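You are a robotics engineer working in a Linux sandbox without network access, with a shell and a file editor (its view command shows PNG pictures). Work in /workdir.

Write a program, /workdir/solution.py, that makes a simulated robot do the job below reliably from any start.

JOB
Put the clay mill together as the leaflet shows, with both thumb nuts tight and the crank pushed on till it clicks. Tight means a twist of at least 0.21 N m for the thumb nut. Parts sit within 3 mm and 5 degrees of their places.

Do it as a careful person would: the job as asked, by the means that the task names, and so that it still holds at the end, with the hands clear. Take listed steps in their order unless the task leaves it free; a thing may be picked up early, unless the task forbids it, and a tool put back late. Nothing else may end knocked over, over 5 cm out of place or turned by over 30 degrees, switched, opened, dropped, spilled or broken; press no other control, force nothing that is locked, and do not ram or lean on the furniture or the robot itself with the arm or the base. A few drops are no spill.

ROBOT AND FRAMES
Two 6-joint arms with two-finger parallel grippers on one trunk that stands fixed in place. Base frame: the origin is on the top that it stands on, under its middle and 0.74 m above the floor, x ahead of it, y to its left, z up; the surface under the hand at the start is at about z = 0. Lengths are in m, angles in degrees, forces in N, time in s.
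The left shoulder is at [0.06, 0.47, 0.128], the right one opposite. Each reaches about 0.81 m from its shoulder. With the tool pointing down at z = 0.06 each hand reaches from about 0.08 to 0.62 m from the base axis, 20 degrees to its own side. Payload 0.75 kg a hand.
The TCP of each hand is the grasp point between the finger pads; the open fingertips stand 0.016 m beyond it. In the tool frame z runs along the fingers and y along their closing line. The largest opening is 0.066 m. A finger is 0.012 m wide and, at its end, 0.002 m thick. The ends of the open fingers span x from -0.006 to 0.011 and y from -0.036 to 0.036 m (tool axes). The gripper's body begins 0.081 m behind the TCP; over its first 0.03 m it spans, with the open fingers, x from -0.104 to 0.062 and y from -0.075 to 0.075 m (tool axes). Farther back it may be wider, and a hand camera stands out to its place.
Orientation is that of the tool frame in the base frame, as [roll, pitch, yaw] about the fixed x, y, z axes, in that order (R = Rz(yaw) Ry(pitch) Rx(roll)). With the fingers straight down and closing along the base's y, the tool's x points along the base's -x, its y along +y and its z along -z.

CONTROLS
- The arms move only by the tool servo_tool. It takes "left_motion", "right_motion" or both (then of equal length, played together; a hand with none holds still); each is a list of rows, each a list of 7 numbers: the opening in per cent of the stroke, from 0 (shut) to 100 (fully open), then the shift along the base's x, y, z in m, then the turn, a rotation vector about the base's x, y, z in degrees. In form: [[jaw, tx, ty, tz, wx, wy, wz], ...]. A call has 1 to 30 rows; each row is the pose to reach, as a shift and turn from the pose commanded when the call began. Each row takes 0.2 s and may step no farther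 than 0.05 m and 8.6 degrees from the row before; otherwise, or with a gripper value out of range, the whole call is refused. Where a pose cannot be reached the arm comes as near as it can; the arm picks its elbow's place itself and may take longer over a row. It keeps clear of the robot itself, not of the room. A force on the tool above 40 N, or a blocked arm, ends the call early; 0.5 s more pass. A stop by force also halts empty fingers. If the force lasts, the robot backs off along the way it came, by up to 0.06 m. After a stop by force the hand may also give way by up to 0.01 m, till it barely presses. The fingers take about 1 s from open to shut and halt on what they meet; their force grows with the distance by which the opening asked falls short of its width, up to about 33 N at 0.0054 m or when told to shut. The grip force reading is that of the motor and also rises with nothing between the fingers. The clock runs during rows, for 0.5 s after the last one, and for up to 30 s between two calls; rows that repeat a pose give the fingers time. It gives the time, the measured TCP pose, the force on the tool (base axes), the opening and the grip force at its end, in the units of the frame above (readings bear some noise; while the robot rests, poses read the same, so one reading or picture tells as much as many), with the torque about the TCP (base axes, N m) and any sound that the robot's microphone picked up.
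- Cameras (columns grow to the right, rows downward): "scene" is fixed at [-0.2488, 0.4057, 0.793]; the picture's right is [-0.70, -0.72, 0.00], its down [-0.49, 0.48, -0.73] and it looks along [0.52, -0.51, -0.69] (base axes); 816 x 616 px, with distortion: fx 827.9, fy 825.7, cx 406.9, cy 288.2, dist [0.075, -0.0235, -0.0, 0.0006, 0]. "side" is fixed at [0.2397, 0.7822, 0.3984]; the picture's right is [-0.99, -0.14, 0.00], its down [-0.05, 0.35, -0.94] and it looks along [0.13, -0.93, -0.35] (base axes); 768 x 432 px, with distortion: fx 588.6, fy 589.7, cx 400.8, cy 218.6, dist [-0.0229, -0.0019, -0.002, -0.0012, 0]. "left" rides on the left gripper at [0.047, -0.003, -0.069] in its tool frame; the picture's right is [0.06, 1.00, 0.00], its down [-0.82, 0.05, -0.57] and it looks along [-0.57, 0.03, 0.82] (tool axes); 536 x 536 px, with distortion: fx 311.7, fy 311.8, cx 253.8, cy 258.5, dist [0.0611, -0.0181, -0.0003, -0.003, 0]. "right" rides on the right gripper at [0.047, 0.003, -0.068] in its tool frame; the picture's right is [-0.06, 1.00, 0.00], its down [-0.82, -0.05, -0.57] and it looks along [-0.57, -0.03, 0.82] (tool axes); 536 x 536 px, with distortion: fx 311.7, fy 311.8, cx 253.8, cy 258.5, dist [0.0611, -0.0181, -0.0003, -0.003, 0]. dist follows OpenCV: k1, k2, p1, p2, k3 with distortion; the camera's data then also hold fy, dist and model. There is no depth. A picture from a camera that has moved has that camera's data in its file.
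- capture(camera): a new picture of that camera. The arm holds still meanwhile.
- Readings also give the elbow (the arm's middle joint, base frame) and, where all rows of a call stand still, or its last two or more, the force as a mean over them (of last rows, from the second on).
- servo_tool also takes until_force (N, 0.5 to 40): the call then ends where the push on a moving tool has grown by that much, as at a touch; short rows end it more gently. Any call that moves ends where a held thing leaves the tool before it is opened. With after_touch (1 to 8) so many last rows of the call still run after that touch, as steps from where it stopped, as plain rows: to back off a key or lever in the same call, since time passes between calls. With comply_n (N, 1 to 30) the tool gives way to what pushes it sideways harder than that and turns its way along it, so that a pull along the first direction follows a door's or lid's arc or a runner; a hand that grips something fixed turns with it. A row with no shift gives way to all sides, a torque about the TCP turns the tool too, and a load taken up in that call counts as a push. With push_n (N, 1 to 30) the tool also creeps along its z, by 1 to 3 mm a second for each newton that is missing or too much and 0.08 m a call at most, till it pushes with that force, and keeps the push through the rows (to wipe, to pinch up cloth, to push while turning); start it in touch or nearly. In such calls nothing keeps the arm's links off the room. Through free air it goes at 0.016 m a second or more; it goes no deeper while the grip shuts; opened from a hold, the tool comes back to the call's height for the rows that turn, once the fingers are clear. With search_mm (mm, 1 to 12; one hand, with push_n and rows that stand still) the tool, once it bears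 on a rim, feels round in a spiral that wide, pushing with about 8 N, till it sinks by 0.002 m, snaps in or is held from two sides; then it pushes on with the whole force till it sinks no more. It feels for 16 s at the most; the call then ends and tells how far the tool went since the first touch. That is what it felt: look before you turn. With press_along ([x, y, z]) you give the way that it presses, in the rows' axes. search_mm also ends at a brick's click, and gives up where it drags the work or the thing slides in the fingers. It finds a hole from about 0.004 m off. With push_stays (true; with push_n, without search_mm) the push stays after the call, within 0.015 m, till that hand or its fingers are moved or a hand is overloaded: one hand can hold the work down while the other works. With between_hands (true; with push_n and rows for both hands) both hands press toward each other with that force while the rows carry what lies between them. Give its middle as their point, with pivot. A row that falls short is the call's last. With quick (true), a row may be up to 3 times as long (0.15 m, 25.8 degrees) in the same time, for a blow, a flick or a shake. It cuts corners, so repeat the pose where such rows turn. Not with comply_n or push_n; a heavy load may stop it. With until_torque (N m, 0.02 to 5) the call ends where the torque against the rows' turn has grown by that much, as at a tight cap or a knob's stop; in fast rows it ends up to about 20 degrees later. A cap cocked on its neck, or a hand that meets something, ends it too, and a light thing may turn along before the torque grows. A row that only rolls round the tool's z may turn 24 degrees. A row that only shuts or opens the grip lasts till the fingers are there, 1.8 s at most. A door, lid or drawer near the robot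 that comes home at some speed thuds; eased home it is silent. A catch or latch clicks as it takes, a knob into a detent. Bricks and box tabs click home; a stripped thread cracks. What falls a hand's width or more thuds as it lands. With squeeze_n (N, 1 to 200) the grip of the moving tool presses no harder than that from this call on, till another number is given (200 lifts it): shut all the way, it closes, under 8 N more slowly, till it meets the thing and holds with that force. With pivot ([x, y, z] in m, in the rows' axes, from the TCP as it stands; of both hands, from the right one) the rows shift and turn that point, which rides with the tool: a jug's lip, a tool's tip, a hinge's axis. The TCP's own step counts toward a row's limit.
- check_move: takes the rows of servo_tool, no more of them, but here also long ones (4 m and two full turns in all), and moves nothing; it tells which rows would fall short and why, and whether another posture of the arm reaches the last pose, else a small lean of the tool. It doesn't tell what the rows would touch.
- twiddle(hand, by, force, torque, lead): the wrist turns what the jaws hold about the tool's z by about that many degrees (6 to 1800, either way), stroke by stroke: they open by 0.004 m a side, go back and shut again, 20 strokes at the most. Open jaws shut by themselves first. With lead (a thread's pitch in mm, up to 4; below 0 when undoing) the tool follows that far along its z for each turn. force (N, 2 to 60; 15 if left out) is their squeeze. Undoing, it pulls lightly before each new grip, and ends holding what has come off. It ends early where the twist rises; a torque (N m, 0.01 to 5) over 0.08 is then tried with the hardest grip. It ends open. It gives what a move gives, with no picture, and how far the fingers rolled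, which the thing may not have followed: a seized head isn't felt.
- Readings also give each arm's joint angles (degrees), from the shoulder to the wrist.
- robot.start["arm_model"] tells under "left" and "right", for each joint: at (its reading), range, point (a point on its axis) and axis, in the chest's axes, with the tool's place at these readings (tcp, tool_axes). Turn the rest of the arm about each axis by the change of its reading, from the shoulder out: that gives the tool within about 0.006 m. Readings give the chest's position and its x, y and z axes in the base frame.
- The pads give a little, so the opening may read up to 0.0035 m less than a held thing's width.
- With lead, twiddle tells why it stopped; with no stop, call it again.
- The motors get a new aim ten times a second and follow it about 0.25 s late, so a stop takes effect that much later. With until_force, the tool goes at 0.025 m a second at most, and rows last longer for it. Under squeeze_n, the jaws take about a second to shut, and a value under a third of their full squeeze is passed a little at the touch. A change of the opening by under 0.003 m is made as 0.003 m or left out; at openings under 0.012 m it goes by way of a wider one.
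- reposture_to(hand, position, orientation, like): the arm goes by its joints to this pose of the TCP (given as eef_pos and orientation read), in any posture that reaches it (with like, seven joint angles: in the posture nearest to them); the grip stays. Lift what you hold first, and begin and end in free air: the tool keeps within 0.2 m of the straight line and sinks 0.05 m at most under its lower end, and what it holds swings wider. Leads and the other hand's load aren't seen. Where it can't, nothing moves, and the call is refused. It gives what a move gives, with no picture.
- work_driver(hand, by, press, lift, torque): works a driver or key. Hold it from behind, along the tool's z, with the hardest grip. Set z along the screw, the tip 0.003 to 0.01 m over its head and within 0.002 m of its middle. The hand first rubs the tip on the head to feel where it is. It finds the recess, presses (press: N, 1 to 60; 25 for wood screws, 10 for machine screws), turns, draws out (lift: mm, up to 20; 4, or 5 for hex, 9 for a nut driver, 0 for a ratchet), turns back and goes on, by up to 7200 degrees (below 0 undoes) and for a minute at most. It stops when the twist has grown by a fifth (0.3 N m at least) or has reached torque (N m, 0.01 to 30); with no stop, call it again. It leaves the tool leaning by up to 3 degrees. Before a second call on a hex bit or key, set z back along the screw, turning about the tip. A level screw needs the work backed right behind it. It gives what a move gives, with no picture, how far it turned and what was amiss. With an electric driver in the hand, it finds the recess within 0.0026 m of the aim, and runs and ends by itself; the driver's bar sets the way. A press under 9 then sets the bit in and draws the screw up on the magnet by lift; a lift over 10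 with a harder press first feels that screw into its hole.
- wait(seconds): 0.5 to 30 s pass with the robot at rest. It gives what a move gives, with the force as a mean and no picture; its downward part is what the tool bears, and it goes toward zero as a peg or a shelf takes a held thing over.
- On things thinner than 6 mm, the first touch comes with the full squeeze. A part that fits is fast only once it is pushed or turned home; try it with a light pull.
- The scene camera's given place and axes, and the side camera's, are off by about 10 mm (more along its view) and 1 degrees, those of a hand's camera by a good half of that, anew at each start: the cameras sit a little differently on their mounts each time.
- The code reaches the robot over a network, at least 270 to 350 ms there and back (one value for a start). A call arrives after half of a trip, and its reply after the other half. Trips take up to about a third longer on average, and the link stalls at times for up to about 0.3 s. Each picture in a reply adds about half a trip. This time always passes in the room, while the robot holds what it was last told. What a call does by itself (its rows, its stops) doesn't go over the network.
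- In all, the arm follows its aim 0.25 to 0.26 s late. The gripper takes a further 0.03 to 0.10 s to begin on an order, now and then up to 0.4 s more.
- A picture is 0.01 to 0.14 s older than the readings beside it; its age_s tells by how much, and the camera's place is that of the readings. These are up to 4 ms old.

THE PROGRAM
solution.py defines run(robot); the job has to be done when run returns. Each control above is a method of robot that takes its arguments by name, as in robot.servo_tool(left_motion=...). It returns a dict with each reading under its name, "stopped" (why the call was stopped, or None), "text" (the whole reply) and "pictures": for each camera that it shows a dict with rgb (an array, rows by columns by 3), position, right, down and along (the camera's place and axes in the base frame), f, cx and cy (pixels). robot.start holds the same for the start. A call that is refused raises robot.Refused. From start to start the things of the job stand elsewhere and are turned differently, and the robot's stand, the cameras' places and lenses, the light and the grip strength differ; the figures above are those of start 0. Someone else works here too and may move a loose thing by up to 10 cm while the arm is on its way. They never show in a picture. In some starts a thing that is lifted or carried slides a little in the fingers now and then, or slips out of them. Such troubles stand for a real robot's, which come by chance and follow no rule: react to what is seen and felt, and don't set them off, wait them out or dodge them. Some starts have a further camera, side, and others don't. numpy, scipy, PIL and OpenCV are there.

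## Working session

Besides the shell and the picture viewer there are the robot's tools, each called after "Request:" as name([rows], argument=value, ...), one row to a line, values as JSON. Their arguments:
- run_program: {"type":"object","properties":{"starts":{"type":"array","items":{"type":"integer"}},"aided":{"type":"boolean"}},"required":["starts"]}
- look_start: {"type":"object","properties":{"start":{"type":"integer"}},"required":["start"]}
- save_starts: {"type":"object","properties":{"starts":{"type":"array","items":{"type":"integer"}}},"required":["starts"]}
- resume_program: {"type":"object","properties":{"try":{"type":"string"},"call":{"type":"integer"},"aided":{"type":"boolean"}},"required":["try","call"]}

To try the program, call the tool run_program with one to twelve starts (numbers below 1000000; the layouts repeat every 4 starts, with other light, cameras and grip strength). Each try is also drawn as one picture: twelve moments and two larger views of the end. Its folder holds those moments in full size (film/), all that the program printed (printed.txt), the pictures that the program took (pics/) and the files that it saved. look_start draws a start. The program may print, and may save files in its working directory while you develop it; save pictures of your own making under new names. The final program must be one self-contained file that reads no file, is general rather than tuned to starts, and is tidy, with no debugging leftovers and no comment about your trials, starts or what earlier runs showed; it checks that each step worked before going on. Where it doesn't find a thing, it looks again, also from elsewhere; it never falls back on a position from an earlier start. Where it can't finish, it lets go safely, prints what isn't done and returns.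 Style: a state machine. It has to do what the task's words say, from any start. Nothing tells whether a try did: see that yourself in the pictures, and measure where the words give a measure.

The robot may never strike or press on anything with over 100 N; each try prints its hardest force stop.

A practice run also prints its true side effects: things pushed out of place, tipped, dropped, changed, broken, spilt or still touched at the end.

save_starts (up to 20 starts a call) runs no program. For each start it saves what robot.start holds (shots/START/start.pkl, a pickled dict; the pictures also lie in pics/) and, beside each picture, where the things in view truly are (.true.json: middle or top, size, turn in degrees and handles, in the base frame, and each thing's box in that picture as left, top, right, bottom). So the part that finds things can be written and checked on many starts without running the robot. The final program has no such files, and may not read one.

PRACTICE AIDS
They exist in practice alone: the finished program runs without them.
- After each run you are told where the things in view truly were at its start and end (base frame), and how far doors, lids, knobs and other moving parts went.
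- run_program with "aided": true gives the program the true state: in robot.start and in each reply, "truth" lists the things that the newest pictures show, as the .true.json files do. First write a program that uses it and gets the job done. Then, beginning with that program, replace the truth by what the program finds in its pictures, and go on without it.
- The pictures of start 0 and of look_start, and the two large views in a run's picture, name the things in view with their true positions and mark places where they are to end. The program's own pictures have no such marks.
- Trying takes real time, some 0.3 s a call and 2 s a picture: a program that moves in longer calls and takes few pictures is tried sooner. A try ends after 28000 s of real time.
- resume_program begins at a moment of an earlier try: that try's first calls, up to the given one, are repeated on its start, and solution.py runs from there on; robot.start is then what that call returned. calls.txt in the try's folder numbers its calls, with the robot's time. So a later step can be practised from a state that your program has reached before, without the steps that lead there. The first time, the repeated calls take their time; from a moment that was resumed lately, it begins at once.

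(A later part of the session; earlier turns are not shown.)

```bash
cd /workdir && cat src/d_arm.py src/g_plan.py
```

```text
# ---------------------------------------------------------------------------
# The arms: kinematics, and what their readings and cameras are off by
# ---------------------------------------------------------------------------

UPPER_ARM, FOREARM, WRIST = np.array([59.4, 0.0, 300.0]), 300.0, 199.7
ELBOW_BENDS = (30, 23, 16)
JOINT_LOW, JOINT_HIGH = np.array([-170, -100, 14, -170, 10, -171]), np.array([170, 68, 170, 170, 123, 171])


def forward(shoulder, joints):
    return (shift(*shoulder) @ spin(z=joints[0]) @ spin(y=joints[1]) @ shift(*UPPER_ARM) @ spin(y=joints[2])
            @ shift(z=FOREARM) @ spin(z=joints[3]) @ spin(y=joints[4]) @ spin(z=joints[5]) @ shift(z=WRIST))


def joints_for(shoulder, tool):
    """Elbow up; beyond its reach the arm comes out straight, which the joint limits rule out."""
    wrist = tool[:3, 3] - WRIST * tool[:3, 2] - shoulder
    upper, span = length(UPPER_ARM), length(wrist)
    lean = np.degrees(np.arctan2(length(wrist[:2]), wrist[2]))
    at_shoulder, at_wrist = (np.degrees(np.arccos(np.clip((a * a + span * span - b * b) / (2 * a * span), -1, 1)))
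                             for a, b in ((upper, FOREARM), (FOREARM, upper)))
    waist = np.degrees(np.arctan2(wrist[1], wrist[0]))
    lift = lean - at_shoulder - np.degrees(np.arctan2(UPPER_ARM[0], UPPER_ARM[2]))
    rest = inverse(spin(z=waist) @ spin(y=lean + at_wrist)) @ tool
    roll, pitch = np.degrees(np.arctan2(rest[1, 2], rest[0, 2])), np.degrees(np.arccos(np.clip(rest[2, 2], -1, 1)))
    twist = yaw_of(inverse(spin(z=roll) @ spin(y=pitch)) @ rest)
    return np.array([waist, lift, lean + at_wrist - lift, roll, pitch, twist])


def reading_of(reply, side):
    angles = Rotation.from_euler("xyz", reply[side + "_orientation"], degrees=True)
    return pose(np.array(reply[side + "_eef_pos"]) * 1000, angles.as_matrix())


class Kinematics:
    """Turns an arm's readings into true poses and back."""

    ERROR_SPREAD = np.array([2.5] * 6 + [3.0, 3.0, 1.5])

    def __init__(self, start, side):
        chest = pose(np.array(start["chest position"]) * 1000, np.array(start["chest axes"]).T)
        self.shoulder = apply(chest, np.array(start["arm_model"][side]["point"][1]) * 1000)
        self.mount = inverse(reading_of(start, side)) @ camera_of(start["pictures"][side])
        self.errors, self.least_bend = np.zeros(9), ELBOW_BENDS[0]

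    def true(self, reading, errors=None):
        errors = self.errors if errors is None else errors
        return forward(self.shoulder + errors[6:], joints_for(self.shoulder, reading) + errors[:6])

    def joints(self, tool):
        return joints_for(self.shoulder + self.errors[6:], tool) - self.errors[:6]

    def reading(self, tool):
        return forward(self.shoulder, self.joints(tool))

    def reaches(self, tool, spare=0.0):
        joints = self.joints(tool)
        return bool(np.all(joints > JOINT_LOW) and np.all(joints < JOINT_HIGH) and joints[2] > self.least_bend + spare)


def fit_mount(kinematics, wood, shots):
    """Finds the camera's true place on the hand from how it sees the two fingers; shots are (picture, opening)."""
    told, mount = kinematics.mount, kinematics.mount
    prior = np.diag(1 / np.array([5, 5, 5, 0.4, 0.4, 0.4]) ** 2)
    pictures = [Picture(shot, wood, mount, ()) for shot, _ in shots]
    for reach in (40, 30, 20, 12, 6, 3, 3):
        rows, offsets, weights = [], [], []
        for picture, (_, opening) in zip(pictures, shots):
            picture.camera = mount
            for shape, place in fingers_at(HERE, opening):
                edges = Edges(picture, shape, place, ())
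                edges.outer[:] = True
                offset, worth = edges.match(picture, reach)
                rows.append(-edges.jacobian(picture, place, mount[:3, 3]))
                offsets.append(offset)
                weights.append(worth * (worth > 0.4))
        jacobian, offset, worth = np.vstack(rows), np.concatenate(offsets), np.concatenate(weights)
        step = np.zeros(6)
        for tolerance in (reach, 0.4 * reach, 0.2 * reach):
            weight = 0.3 * worth / (1 + ((offset - jacobian @ step) / tolerance) ** 2) ** 2
            step = np.linalg.solve(jacobian.T @ (jacobian * weight[:, None]) + prior,
                                   jacobian.T @ (weight * offset) + prior @ difference(told, mount))
        mount = nudged(mount, step)
    return mount


def calibrate(arms, sightings, frame):
    """Fits both arms' errors and the frame's place to sightings: (side, reading, frame as the camera saw it)."""
    sides = list(arms)
    middle = shift(z=70)
    mounts = [arms[side].mount for side in sides]

    def unpack(values):
        return (values[:18].reshape(2, 9), [nudged(mount, step) for mount, step in zip(mounts, values[18:30].reshape(2, 6))],
                nudged(frame, np.r_[values[30:32], 0, 0, 0, values[32]]))

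    def misses(values):
        errors, moved, place = unpack(values)
        return np.array([difference(arms[side].true(reading, errors[sides.index(side)]) @ moved[sides.index(side)]
                                    @ seen @ middle, place @ middle) for side, reading, seen in sightings])

    def residuals(values):
        spread = np.r_[Kinematics.ERROR_SPREAD, Kinematics.ERROR_SPREAD, ([0.5] * 3 + [0.25] * 3) * 2, 99, 99, 99]
        scaled = misses(values) / [0.7, 0.7, 0.7, 0.2, 0.2, 0.2]
        return np.r_[(scaled / (1 + (scaled / 3) ** 2) ** 0.25).ravel(), values / spread]

    values = least_squares(residuals, np.r_[arms[sides[0]].errors, arms[sides[1]].errors, np.zeros(15)], max_nfev=12).x
    return unpack(values)


# ---------------------------------------------------------------------------
# The bench: what stands where, and which hand takes which part how
# ---------------------------------------------------------------------------

HOVER, FINGER_GAP, TIGHT_GAP = 55.0, 8.0, 4.0
TABLE_GRID = np.array([(x, y, 0) for x in range(60, 570, 10) for y in range(-560, 570, 10)], float)
ROBOT_FEET = [(block_shape((-70, -70, 0), (70, 70, 60)), shift(60, y)) for y in (-470, 470)]
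ROBOT_FEET += [(block_shape((-55, -55, 0), (55, 55, 60)), HERE), (block_shape((-35, -35, 0), (35, 35, 700)), HERE)]
ROLLER_REST = block_shape((-30, -56, -REST_HEIGHT), (30, 56, 2))


class Move:
    """One part taken by one hand, for a seat or for another place on the table."""

    def __init__(self, hand, part, symmetry, hold, gap, ease):
        self.hand, self.part, self.symmetry, self.hold, self.gap, self.ease = hand, part, symmetry, hold, gap, ease
        self.seat, self.spots, self.carried = None, [], False
        self.amiss = HERE       # how the part turned out to be held otherwise than it looked

    @property
    def origin(self):
        return self.part.place @ self.symmetry

    @property
    def tool(self):
        return self.origin @ self.hold.tool


class Bench:
    """What is known of the table and the things on it."""

    def __init__(self, hands, frame):
        self.hands, self.frame = hands, frame
        self.loose, self.fitted, self.lost, self.doubted, self.rests = [], [], [], [], []
        self.bare = np.zeros(len(TABLE_GRID), bool)
        self.failures = Counter()

    def assembly(self, frame=None):
        frame = self.frame if frame is None else frame
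        return [(FRAME, frame)] + [(seat.kind.shape, frame @ seat.place) for seat in self.fitted]

    def things(self, without=None):
        return self.assembly() + [(part.kind.shape, part.place) for part in self.loose if part is not without]

    def obstacles(self, without=None):
        """All there is to keep clear of, but for a part and what it lies on. One lost from sight may still lie where it was."""
        lost = [(part.kind.shape, part.place) for part in self.lost]
        rests = [] if without and self.on_rest(without.middle) else self.rests
        return self.things(without) + lost + ROBOT_FEET + [(ROLLER_REST, place) for place in rests]

    def missing(self):
        """How many parts of each kind are neither fitted nor known to lie somewhere."""
        return Counter(seat.kind for seat in LEAFLET) - Counter(thing.kind for thing in self.loose + self.fitted)

    def on_plate(self, point):
        return bool(np.all(np.abs(apply(inverse(self.frame), point)[:2]) < PLATE[:2]))

    def on_rest(self, point):
        return any(np.all(np.abs(apply(inverse(place), point)[:2]) < (42, 60)) for place in self.rests)

    def spot(self, picture, fallen):
        """What the picture shows of the missing parts; fallen ones may lie any way up, and on the frame's plate."""
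        self.note_bare(picture)
        for kind in self.missing():
            for floor in (0, PLATE[2]) if fallen else (0,):
                for lying in kind.lyings if fallen else kind.lyings[:1]:
                    for part in spot_parts(picture, kind, shift(z=floor) @ lying, self.things()):
                        if self.on_plate(part.middle) == bool(floor):
                            yield part

    def likeliest(self, sightings, least):
        """The sightings that are best taken for the missing parts; those that proved false before count less."""
        def doubts(part):
            return sum(other.kind is part.kind and length(other.middle - part.middle) < 25 for other in self.doubted)

        weighed = [Part(part.kind, part.place, part.score * 0.6 ** doubts(part), part.eye) for part in sightings]
        return pick_out([part for part in weighed if part.score > least], self.things() + ROBOT_FEET, self.missing())

    def note_bare(self, picture):
        near = np.flatnonzero(picture.inside(TABLE_GRID) & (np.linalg.norm(TABLE_GRID - picture.camera[:3, 3], axis=1) < 550))
        if len(near):
            wood = np.where(picture.finger_mask(), np.float32(0), picture.paint("wood"))
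            self.bare[near] |= sample(wood, picture.project(TABLE_GRID[near])[None])[0] > 0.5

    def take_up(self, part):
        self.loose.remove(part)
        if self.on_rest(part.middle):
            return
        if part.kind.rolls and abs(part.place[2, 3] - REST_HEIGHT) < 3:
            self.rests.append(part.place)
        else:
            self.bare |= np.linalg.norm(TABLE_GRID[:, :2] - part.middle[:2], axis=1) < part.kind.shape.reach + 10

    def ease(self, hand, tool, width, obstacles, gap=FINGER_GAP):
        """How well the hand can come down to this pose on the table: the higher the better, None if it can't."""
        if tool[2, 2] > -0.62:
            return None
        way = [tool @ shift(z=-back) for back in (0, 20, HOVER)]
        points, palm = hand_points(width + 2 * gap), apply(tool, PALM_SKIN)
        if apply(tool, points)[:, 2].min() < 0.5 or palm[:, 2].min() < 8:
            return None
        if not all(hand.reaches(step, 3) for step in way + [shift(z=HOVER) @ tool]):
            return None
        room = min(clearance(apply(step, points), obstacles, 16) for step in way)
        if room < gap / 2:
            return None
        joints = hand.joints(tool)
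        from_shoulder = np.linalg.norm(palm[palm[:, 2] < 135, :2] - hand.shoulder[:2], axis=1).min(initial=999)
        return (room - 25 * (1 + tool[2, 2]) - 0.03 * abs(joints[5]) - 0.15 * max(0, 65 - joints[2])
                - 0.3 * max(0, palm[:, 0].max() - 540) - 0.3 * max(0, 130 - from_shoulder))

    def fetches(self, hand, parts, holds, gap):
        """All ways for the hand to take one of the parts, with this gap between it and each open finger."""
        moves = []
        for part in parts:
            others = self.obstacles(part)
            for hold in holds:
                for symmetry in part.kind.symmetries:
                    ease = self.ease(hand, part.place @ symmetry @ hold.tool, hold.width, others, gap)
                    if ease is not None:
                        moves.append(Move(hand, part, symmetry, hold, gap, ease - 6 * self.failures[hand, hold, id(symmetry)]))
        return moves

    def fitters(self, seat):
        """The hands and holds that reach the seat, with how much the elbow has to spare; the best first."""
        found = []
        for way in seat.ways_in():
            for hand in self.hands:
                for hold in seat.kind.holds:
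                    tools = [self.frame @ place @ hold.tool for place in (way.place, shift(*way.gate) @ way.place)]
                    if tools[0][2, 2] < 0 and all(hand.reaches(tool, 4) for tool in tools) and hand.reaches(shift(z=12) @ tools[1]):
                        joints = hand.joints(tools[1])
                        found.append((hand, hold, way, 0.3 * min(joints[2], 80) - 0.03 * abs(joints[5])))
        return sorted(found, key=lambda entry: -entry[3])

    def stretch_for(self, seat):
        """The elbows stay well bent, unless the seat is out of reach that way."""
        for bend in ELBOW_BENDS:
            for hand in self.hands:
                hand.least_bend = bend
            if self.fitters(seat):
                return

    def direct_moves(self, seat, parts, gap):
        moves = []
        for hand, hold, way, spare in self.fitters(seat):
            for move in self.fetches(hand, parts, [hold], gap):
                move.seat, move.ease = way, move.ease + spare
                moves.append(move)
        return sorted(moves, key=lambda move: -move.ease)

    def free_spots(self, hands, part):
        """Bare places on the table that all these hands reach, the roomiest and handiest first."""
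        kind, obstacles, spots = part.kind, self.obstacles(part), []
        for x, y, _ in TABLE_GRID[(TABLE_GRID[:, :2] % 20 == 0).all(1) & (TABLE_GRID[:, 0] < 470)]:
            above = shift(x, y, 90) @ DOWN
            elbows = [hand.joints(above)[2] for hand in hands]
            under = np.hypot(TABLE_GRID[:, 0] - x, TABLE_GRID[:, 1] - y) < kind.shape.reach + 12
            if min(elbows) > 34 and max(elbows) < 125 and self.bare[under].mean() > 0.95:
                room = clearance(np.array([(x, y, 6.0)]), obstacles, kind.shape.reach + 60) - kind.shape.reach
                if room > 12:
                    detour = length(part.middle[:2] - (x, y)) + length(self.frame[:2, 3] - (x, y))
                    spots.append((0.3 * room + 0.5 * min(*elbows, 70) - 0.02 * detour, x, y))
        return [shift(x, y) for _, x, y in sorted(spots, reverse=True)[:40]]

    def set_downs(self, move, lying, fitter=None, fitting=None):
        """Places where the hand can put a part so held; from there the fitter, if any, can take it with its hold."""
        hand, hold, kind = move.hand, move.hold, move.part.kind
        obstacles, found = self.obstacles(move.part), []
        middle = apply(lying, kind.shape.middle)
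        for spot in self.free_spots({hand, fitter or hand}, move.part):
            for yaw in range(0, 360, 30):
                place = spot @ spin(z=yaw) @ shift(-middle[0], -middle[1]) @ lying
                putting = self.ease(hand, place @ hold.tool, hold.width, obstacles)
                if putting is not None:
                    takings = [self.ease(fitter, place @ symmetry @ fitting.tool, fitting.width, obstacles)
                               for symmetry in kind.symmetries[::1 + len(kind.symmetries) // 12]] if fitter else [putting]
                    taking = max((ease for ease in takings if ease is not None), default=None)
                    if taking is not None:
                        turning = abs(hand.joints(place @ hold.tool)[5] - hand.joints(move.tool)[5])
                        found.append((min(putting, taking) + 0.2 * (putting + taking) - 0.01 * turning, place))
            if len(found) > 40:
                break
        return [place for _, place in sorted(found, key=lambda entry: -entry[0])]

    def table_moves(self, seat, parts, gap):
        """Moves that bring a part to where, and how, a hand can take it for its seat, or else a step toward that."""
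        kind = seat.kind
        for lying in [kind.upright] + kind.halfway + kind.lyings[-1:] + kind.false_flips:
            holds = [hold for hold in kind.holds + kind.spare if (lying @ hold.tool)[2, 2] < -0.62]
            takers = [(hand, hold) for hand, hold, _, _ in self.fitters(seat) if (lying @ hold.tool)[2, 2] < -0.9]
            chosen = [part for part in parts if takers or part.place[2, 2] < 0.5]
            moves = [move for hand in self.hands for move in self.fetches(hand, chosen, holds, gap)]
            tried = set()
            for move in sorted(moves, key=lambda move: -move.ease - 4 * (move.hold in kind.holds)):
                if len(tried) < 12 and (move.hand, move.hold, move.part) not in tried:
                    tried.add((move.hand, move.hold, move.part))
                    move.spots = next(filter(None, (self.set_downs(move, lying, *taker) for taker in takers or [()])), [])
                    if move.spots:
                        yield move

    def moves(self, seat):
        """The moves that serve the seat, the best first."""
        self.stretch_for(seat)
        parts = [part for part in self.loose if part.kind is seat.kind]
        for gap in (FINGER_GAP, TIGHT_GAP):
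            yield from self.direct_moves(seat, parts, gap)[:10]
            yield from self.table_moves(seat, parts, gap)
```

```bash
cd /workdir && cat src/c_vision.py
```

```text
# ---------------------------------------------------------------------------
# Pictures, and fitting a shape's pose to what they show
# ---------------------------------------------------------------------------

def ramp(values, zero, one):
    return np.clip((values - zero) / (one - zero), 0, 1)


def camera_of(shot):
    axes = Rotation.from_matrix(np.array([shot["right"], shot["down"], shot["along"]], float).T)
    return pose(np.array(shot["position"]) * 1000, axes.as_matrix())


def colour_logs(rgb):
    """Redness, blueness and lightness of each pixel, as logarithms."""
    logs = np.log(cv2.GaussianBlur(rgb.astype(np.float32), (0, 0), 0.9) + 8)
    return np.dstack([logs[..., 0] - logs[..., 1], logs[..., 2] - logs[..., 1], logs[..., 1]])


def table_colour(shots):
    """The commonest warm colour in the pictures' near halves: it sets the white balance."""
    logs = np.vstack([colour_logs(shot["rgb"])[:int(shot["cy"]) - 40:3, ::3].reshape(-1, 3) for shot in shots])
    logs = logs[(logs[:, 2] > 4.1) & (logs[:, 0] - logs[:, 1] > 0.2)]
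    colour = np.median(logs, 0)
    for _ in range(3):
        colour = np.median(logs[np.linalg.norm(logs[:, :2] - colour[:2], axis=1) < 0.12], 0)
    return colour.astype(np.float32)


def table_tones(logs):
    """The table's own colour all over a picture, as sun, lamps and shade tint it."""
    small = cv2.resize(logs, None, fx=0.25, fy=0.25, interpolation=cv2.INTER_AREA)
    red, blue, light = cv2.split(small)
    weight = wooden = (ramp(np.abs(blue - red - 0.2 * light), 0.16, 0.1) * ramp(np.abs(red + blue), 0.25, 0.15)
                       * ramp(light, -1.0, -0.7) * ramp(light + 2 * np.maximum(blue - red, 0), 0.85, 0.7))
    for _ in range(4):
        tones = cv2.GaussianBlur(small * weight[..., None], (0, 0), 7) / (cv2.GaussianBlur(weight, (0, 0), 7)[..., None] + 0.01)
        red, blue, light = cv2.split(small - tones)
        weight = wooden * np.exp(-((blue - red) / 0.09) ** 2 - ((blue + red) / 0.12) ** 2 - (light / 0.35) ** 2)
    return cv2.resize(tones, logs.shape[1::-1])


class Picture:
    """A hand camera's picture, with the camera's pose and what stands in front of it."""

    def __init__(self, shot, wood, camera, fingers):
        self.rgb = cv2.GaussianBlur(shot["rgb"].astype(np.float32), (0, 0), 0.6)
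        self.logs = colour_logs(shot["rgb"]) - wood
        self.contrasts = self.logs - table_tones(self.logs)
        self.size = np.array(self.rgb.shape[1::-1])
        self.focal = np.array([shot["f"], shot.get("fy", shot["f"])])
        self.centre = np.array([shot["cx"], shot["cy"]])
        self.bend = np.array(shot.get("dist", np.zeros(5)), float)
        self.camera, self.fingers = camera, fingers
        self.maps = {}

    def in_axes(self, frame):
        """The same picture, with all poses told in this frame's axes."""
        moved, back = copy.copy(self), inverse(frame)
        moved.camera, moved.fingers = back @ self.camera, [(shape, back @ place) for shape, place in self.fingers]
        return moved

    def project(self, points):
        seen = apply(inverse(self.camera), points)
        flat = seen[:, :2] / np.maximum(seen[:, 2:], 1)
        square = np.minimum(np.sum(flat * flat, 1, keepdims=True), 2.0)
        k1, k2, p1, p2, _ = self.bend
        u, v = np.clip(flat[:, :1], -1.5, 1.5), np.clip(flat[:, 1:], -1.5, 1.5)
        skew = np.c_[2 * p1 * u * v + p2 * (square + 2 * u * u), p1 * (square + 2 * v * v) + 2 * p2 * u * v]
        return (flat * (1 + k1 * square + k2 * square ** 2) + skew) * self.focal + self.centre

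    def rays(self, pixels):
        flat = (np.reshape(pixels, (-1, 1, 2)) - self.centre) / self.focal
        flat = cv2.undistortPoints(flat, np.eye(3), self.bend).reshape(-1, 2)
        return unit(np.c_[flat, np.ones(len(flat))] @ self.camera[:3, :3].T)

    def at_height(self, pixels, height):
        """Where the pixels' rays meet a level plane."""
        rays, eye = self.rays(pixels), self.camera[:3, 3]
        return eye + rays * ((height - eye[2]) / np.minimum(rays[:, 2:], -0.02))

    def inside(self, points, border=5):
        pixels = self.project(points)
        ahead = apply(inverse(self.camera), points)[:, 2] > 15
        return ahead & (pixels > border).all(1) & (pixels < self.size - 1 - border).all(1)

    def hidden(self, points, blockers):
        """Which points lie behind the fingers or the other shapes."""
        hidden = np.zeros(len(points), bool)
        for things, grown in ((self.fingers, 1.0), (blockers, 0.5)):
            for shape, place in things:
                back = inverse(place)
                hidden |= shape.hides(apply(back, self.camera[:3, 3]), apply(back, points), grown)
        return hidden

    def finger_mask(self):
        if "mask" not in self.maps:
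            grid = np.stack(np.meshgrid(*[np.arange(3.5, side + 4, 8) for side in self.size]), -1)
            far = self.camera[:3, 3] + 400 * self.rays(grid)
            coarse = self.hidden(far, ()).reshape(grid.shape[:2]).astype(np.float32)
            self.maps["mask"] = cv2.resize(coarse, None, fx=8, fy=8)[:self.size[1], :self.size[0]] > 0.3
        return self.maps["mask"]

    def paint(self, name):
        """How much each pixel looks like this paint, from 0 to 1."""
        if name not in self.maps:
            self.maps[name] = paint_map(name, self.rgb, self.logs, self.contrasts).astype(np.float32)
        return self.maps[name]


def paint_map(name, rgb, logs, contrasts):
    """Colours are told relative to the table's, so the light and the camera's cast drop out."""
    red, blue, light = cv2.split(logs)
    if name == "teal":
        return ramp(red, -0.27, -0.42)
    if name == "red":
        return ramp(red, 0.15, 0.4) * ramp(red + 1.5 * blue, 0.15, 0.35)
    if name == "wood":
        return ramp(np.hypot(red, blue), 0.16, 0.1) * ramp(light, -1.1, -0.9)
    if name == "finger":
        return ramp(light, -0.4, -0.8)
    cool = blue - red - 0.15 * np.maximum(light, -0.4) - 0.3 * np.maximum(light - 0.15, 0)
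    if name in ("orange", "brass"):
        hue = ramp(red + 0.3 * blue + 0.6 * np.maximum(light - 0.1, 0), -0.02, 0.06)
        if name == "orange":
            glare = ramp(rgb[..., 0], 247, 253) * ramp(blue, -0.03, -0.07) * ramp(rgb[..., 0] - rgb[..., 1], 22, 32)
            return np.maximum(ramp(cool, -0.07, -0.17) * hue * ramp(red + 1.5 * blue, 0.3, 0.1), 0.8 * glare)
        glare = ramp(rgb[..., 1], 215, 235) * ramp(rgb[..., 1] - rgb[..., 2], 22, 40) * ramp(rgb[..., 0] - rgb[..., 1], 24, 14)
        return np.maximum(ramp(blue, -0.08, -0.22) * (1 - hue * ramp(red + 0.1 * blue, -0.12, -0.04)), 0.8 * glare)
    grey = ramp(cool, 0.05, 0.14) * ramp(red, -0.4, -0.29)
    if name == "black":
        return np.maximum(grey * ramp(light, 0.05, -0.2), ramp(light, -0.8, -1.1) * ramp(np.hypot(red, blue), 0.4, 0.25))
    paler = contrasts[..., 1] - contrasts[..., 0] + 0.5 * np.maximum(contrasts[..., 2] - 0.1, 0)
    pale = np.maximum(ramp(cool, 0.1, 0.18), ramp(paler, 0.05, 0.13))
    return pale * ramp(red + 0.3 * np.maximum(light, 0), -0.4, -0.29) * ramp(light, -0.8, -0.5)


def silhouette(picture, shape, place, paints, corner, size):
    """A mask of the shape's bodies of these paints, in a window of the picture."""
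    mask = np.zeros((size[1], size[0]), np.uint8)
    hulls = [hull for hull in shape.hulls if hull.paint in paints]
    pixels = picture.project(apply(place, np.vstack([hull.corners for hull in hulls]))) - corner
    pixels = np.round(np.clip(pixels, -2000, 2000) * 8).astype(np.int32)
    for part in np.split(pixels, np.cumsum([len(hull.corners) for hull in hulls])[:-1]):
        cv2.fillConvexPoly(mask, cv2.convexHull(part), 1, shift=3)
    return mask


def sample(image, pixels):
    return cv2.remap(image, pixels.astype(np.float32), None, cv2.INTER_LINEAR, borderMode=cv2.BORDER_REPLICATE)


class Edges:
    """The pieces of a shape's edges that a picture ought to show."""

    def __init__(self, picture, shape, place, blockers, spacing=3.0):
        eye = apply(inverse(place), picture.camera[:3, 3])
        index, points, across, contour = shape.outline(eye)
        world = apply(place, points)
        pixels = picture.project(world)
        along = (picture.project(world + 0.2 * shape.along[index] @ place[:3, :3].T) - pixels) * 5
        keep = np.flatnonzero(shape.rank[index] * spacing < np.linalg.norm(along, axis=1) * shape.span[index])
        keep = keep[~shape.hides(eye, points[keep])]
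        self.possible = max(1, len(keep))
        keep = keep[picture.inside(world[keep])]
        keep = keep[~picture.hidden(world[keep], blockers)]
        self.points, self.pixels, self.paint = points[keep], pixels[keep], shape.paint[index[keep]]
        self.along = unit(along[keep])
        self.normal = np.c_[-self.along[:, 1], self.along[:, 0]]
        outward = picture.project(world[keep] + 0.2 * across[keep] @ place[:3, :3].T) - self.pixels
        self.normal[np.sum(outward * self.normal, 1) < 0] *= -1
        beside = self.points + across[keep] * np.linalg.norm(self.points - eye, axis=1, keepdims=True) / 130
        self.outer = contour[keep] & ~shape.hides(eye, eye + 6 * (beside - eye))

    def match(self, picture, reach):
        """For each piece: how far along its normal the likeliest edge lies, and how much it counts."""
        steps = np.arange(-reach - 3, reach + 3.01, 0.5)
        line = self.pixels[:, None] + steps[None, :, None] * self.normal[:, None]
        profile = sum(sample(picture.rgb, line + k * self.along[:, None]) for k in (-1.3, 0, 1.3)) / 3
        tint = np.zeros(line.shape[:2], np.float32)
        for paint in np.unique(self.paint):
            tint[self.paint == paint] = sample(picture.paint(PAINTS[paint]), line[self.paint == paint])
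        slope = profile[:, 7:-5] - profile[:, 5:-7]
        mean = slope.mean(2, keepdims=True)
        strength = np.sqrt(mean[..., 0] ** 2 + 6 * np.mean((slope - mean) ** 2, 2))
        contrast = strength / np.sqrt(profile[:, 6:-6].mean(2) + 20)
        within, beyond = np.maximum(tint[:, 1:-11], tint[:, 3:-9]), tint[:, 11:-1]
        fitting = np.where(self.outer[:, None], 0.1 + 0.25 * within + 0.65 * np.clip(within - beyond, 0, 1),
                           0.15 + 0.45 * np.maximum(within, beyond))
        worth = ramp(contrast, 0.12, 0.6) * fitting
        steps = steps[6:-6]
        peak = np.zeros(strength.shape, bool)
        peak[:, 1:-1] = (strength[:, 1:-1] >= strength[:, 2:]) & (strength[:, 1:-1] > strength[:, :-2])
        score = peak * worth * (1 + 0.15 * np.minimum(contrast, 3)) * np.exp(-0.5 * (steps / (0.6 * reach)) ** 2)
        rows, best = np.arange(len(score)), np.clip(score.argmax(1), 1, len(steps) - 2)
        before, top, after = (strength[rows, best + k] for k in (-1, 0, 1))
        offset = steps[best] + np.clip(0.25 * (before - after) / np.minimum(before - 2 * top + after, -1e-6), -0.5, 0.5)
        return offset, worth[rows, best] * peak[rows, best]

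    def jacobian(self, picture, place, pivot):
        """How far each piece moves along its normal as the shape shifts, and turns about the pivot."""
        world = apply(place, self.points)
        pull = np.stack([np.sum((picture.project(world + 0.01 * axis) - self.pixels) * self.normal, 1)
                         for axis in np.eye(3)], 1) * 100
        return np.c_[pull, np.radians(np.cross(world - pivot, pull))]


class Fit:
    """A fitted pose, how much of the outline in view was found, and how much of the outline is in view."""

    def __init__(self, place, support=0.0, shown=0.0):
        self.place, self.support, self.shown = place, support, shown


def refine(pictures, shape, start, spread, blockers=(), reaches=(8, 5, 3, 3), expected=None):
    """Draws the pose onto the pictures' edges; it is expected within the spread (6 numbers)."""
    place, expected = start, start if expected is None else expected
    prior = np.diag(1 / np.array(spread, float) ** 2)
    for reach in reaches:
        views = [(picture, Edges(picture, shape, place, blockers)) for picture in pictures]
        views = [(picture, edges) for picture, edges in views if len(edges.points) >= 8]
        if not views:
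            return Fit(start)
        offset, worth = np.hstack([edges.match(picture, reach) for picture, edges in views])
        jacobian = np.vstack([edges.jacobian(picture, place, place[:3, 3]) for picture, edges in views])
        step, drift = np.zeros(6), difference(expected, place)
        for tolerance in (0.5 * reach, 0.3 * reach, 0.2 * reach):
            weight = worth / (1 + ((offset - jacobian @ step) / tolerance) ** 2) ** 2
            information = jacobian.T @ (jacobian * weight[:, None])
            step = np.linalg.solve(information + prior, jacobian.T @ (weight * offset) + prior @ drift)
        place = nudged(place, step)
    found = np.minimum(worth / 0.6, 1) * ramp(np.abs(offset - jacobian @ step), 1.6, 0.7)
    share = np.where(np.hstack([edges.outer for _, edges in views]), 1.0, 0.3)
    return Fit(place, float(found @ share / share.sum()), max(len(edges.points) / edges.possible for _, edges in views))


def seek(picture, shape, start, spread, blockers=(), reaches=(8, 5, 3, 3), axes=HERE):
    """Like refine, with the spread along these axes; where the outline fits badly it starts anew from poses round about."""
    back = inverse(axes)
    picture, start, blockers = picture.in_axes(axes), back @ start, [(other, back @ place) for other, place in blockers]
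    best = refine([picture], shape, start, spread, blockers, reaches)
    steps = [size * spread[k] * np.eye(6)[k] for k in range(6) if spread[k] >= 1.5 for size in (-2.4, -1.2, 1.2, 2.4)]

    def merit(fit):
        return fit.support * min(1, fit.shown / max(best.shown, 0.01))

    while best.support < 0.8:
        others = [refine([picture], shape, nudged(best.place, step), spread, blockers, reaches, start) for step in steps]
        other = max(others, key=merit)
        if merit(other) < best.support + 0.05:
            break
        best = other
    return Fit(axes @ best.place, best.support, best.shown)


def best_shift(picture, shape, place, paints, tint, reach):
    """Slides the silhouette over a paint map: how well it covers the paint at best, and the pose there."""
    pixels = picture.project(apply(place, shape.corners))
    low, high = np.floor(pixels.min(0)).astype(int) - 8, np.ceil(pixels.max(0)).astype(int) + 8
    low, high = np.maximum(low, -60), np.minimum(high, picture.size + 60)
    if (high - low < 20).any():
        return -1.0, place
    mask = silhouette(picture, shape, place, paints, low, high - low)
    if mask.sum() < 20:
        return -1.0, place
    ring = cv2.dilate(mask, np.ones((13, 13), np.uint8)) - cv2.dilate(mask, np.ones((3, 3), np.uint8))
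    kernel = (mask / mask.sum() - 0.8 * ring / max(1, ring.sum())).astype(np.float32)
    window = cv2.warpAffine(tint, np.c_[np.eye(2), reach - low], tuple(int(n) for n in high - low + 2 * reach),
                            flags=cv2.INTER_NEAREST, borderValue=0.3)
    _, score, _, spot = cv2.minMaxLoc(cv2.matchTemplate(window, kernel, cv2.TM_CCORR))
    middle = apply(place, [shape.middle])
    moved = picture.at_height(picture.project(middle) + spot - reach, middle[0, 2]) - middle
    return score, shift(*moved[0]) @ place


def stands_free(picture, shape, place):
    """How much of what shows round a shape is table or frame, as it is round a part but not round a picture or a toy."""
    mask = silhouette(picture, shape, place, PAINTS, np.zeros(2), picture.size)
    ring = cv2.dilate(mask, np.ones((21, 21), np.uint8)) > cv2.dilate(mask, np.ones((7, 7), np.uint8))
    ring &= ~picture.finger_mask()
    return float(np.maximum(picture.paint("wood"), picture.paint("teal"))[ring].mean()) if ring.any() else 0.0


def paint_cover(picture, paints):
    """The paints' map, undecided where the fingers cover the view."""
    key = tuple(paints)
    if key not in picture.maps:
        picture.maps[key] = np.where(picture.finger_mask(), np.float32(0.3), np.max([picture.paint(paint) for paint in paints], 0))
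    return picture.maps[key]


def seeds_of(picture, tint, height, least, stride):
    """Places on a level plane where patches of paint of at least this area (mm2) show."""
    solid = cv2.morphologyEx((tint > 0.5).astype(np.uint8), cv2.MORPH_OPEN, np.ones((3, 3), np.uint8))
    count, labels = cv2.connectedComponents(solid)
    rows, columns = (2 * axis for axis in np.nonzero(solid[::2, ::2]))
    if not len(rows):
        return []
    points = picture.at_height(np.c_[columns, rows].astype(float), height)
    areas = (2 * np.linalg.norm(points - picture.camera[:3, 3], axis=1) / picture.focal[0]) ** 2
    cells = np.c_[labels[rows, columns], np.zeros((len(rows), 2))]
    for label in range(1, count):
        mine = cells[:, 0] == label
        if mine.any():
            low, extent = points[mine, :2].min(0), np.ptp(points[mine, :2], axis=0) + 1e-6
            cells[mine, 1:] = np.floor((points[mine, :2] - low) / extent * np.ceil(extent / stride))
    _, groups = np.unique(cells, axis=0, return_inverse=True)
    groups = groups.ravel()
    return [points[groups == k].mean(0) for k in np.flatnonzero(np.bincount(groups, areas) > least)]


def match_lying(picture, shape, lying, paints, tint, seed, period, reach):
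    """The best few poses of a shape that lies like this near the seed, turned any way about the vertical."""
    middle = apply(lying, shape.middle)
    found = []
    for yaw in np.arange(0, period, 15.0):
        place = shift(seed[0], seed[1]) @ spin(z=yaw) @ shift(-middle[0], -middle[1]) @ lying
        found.append(best_shift(picture, shape, place, paints, tint, reach))
    found.sort(key=lambda match: -match[0])
    return [best_shift(picture, shape, place, paints, tint, 8) for _, place in found[:3]]
```

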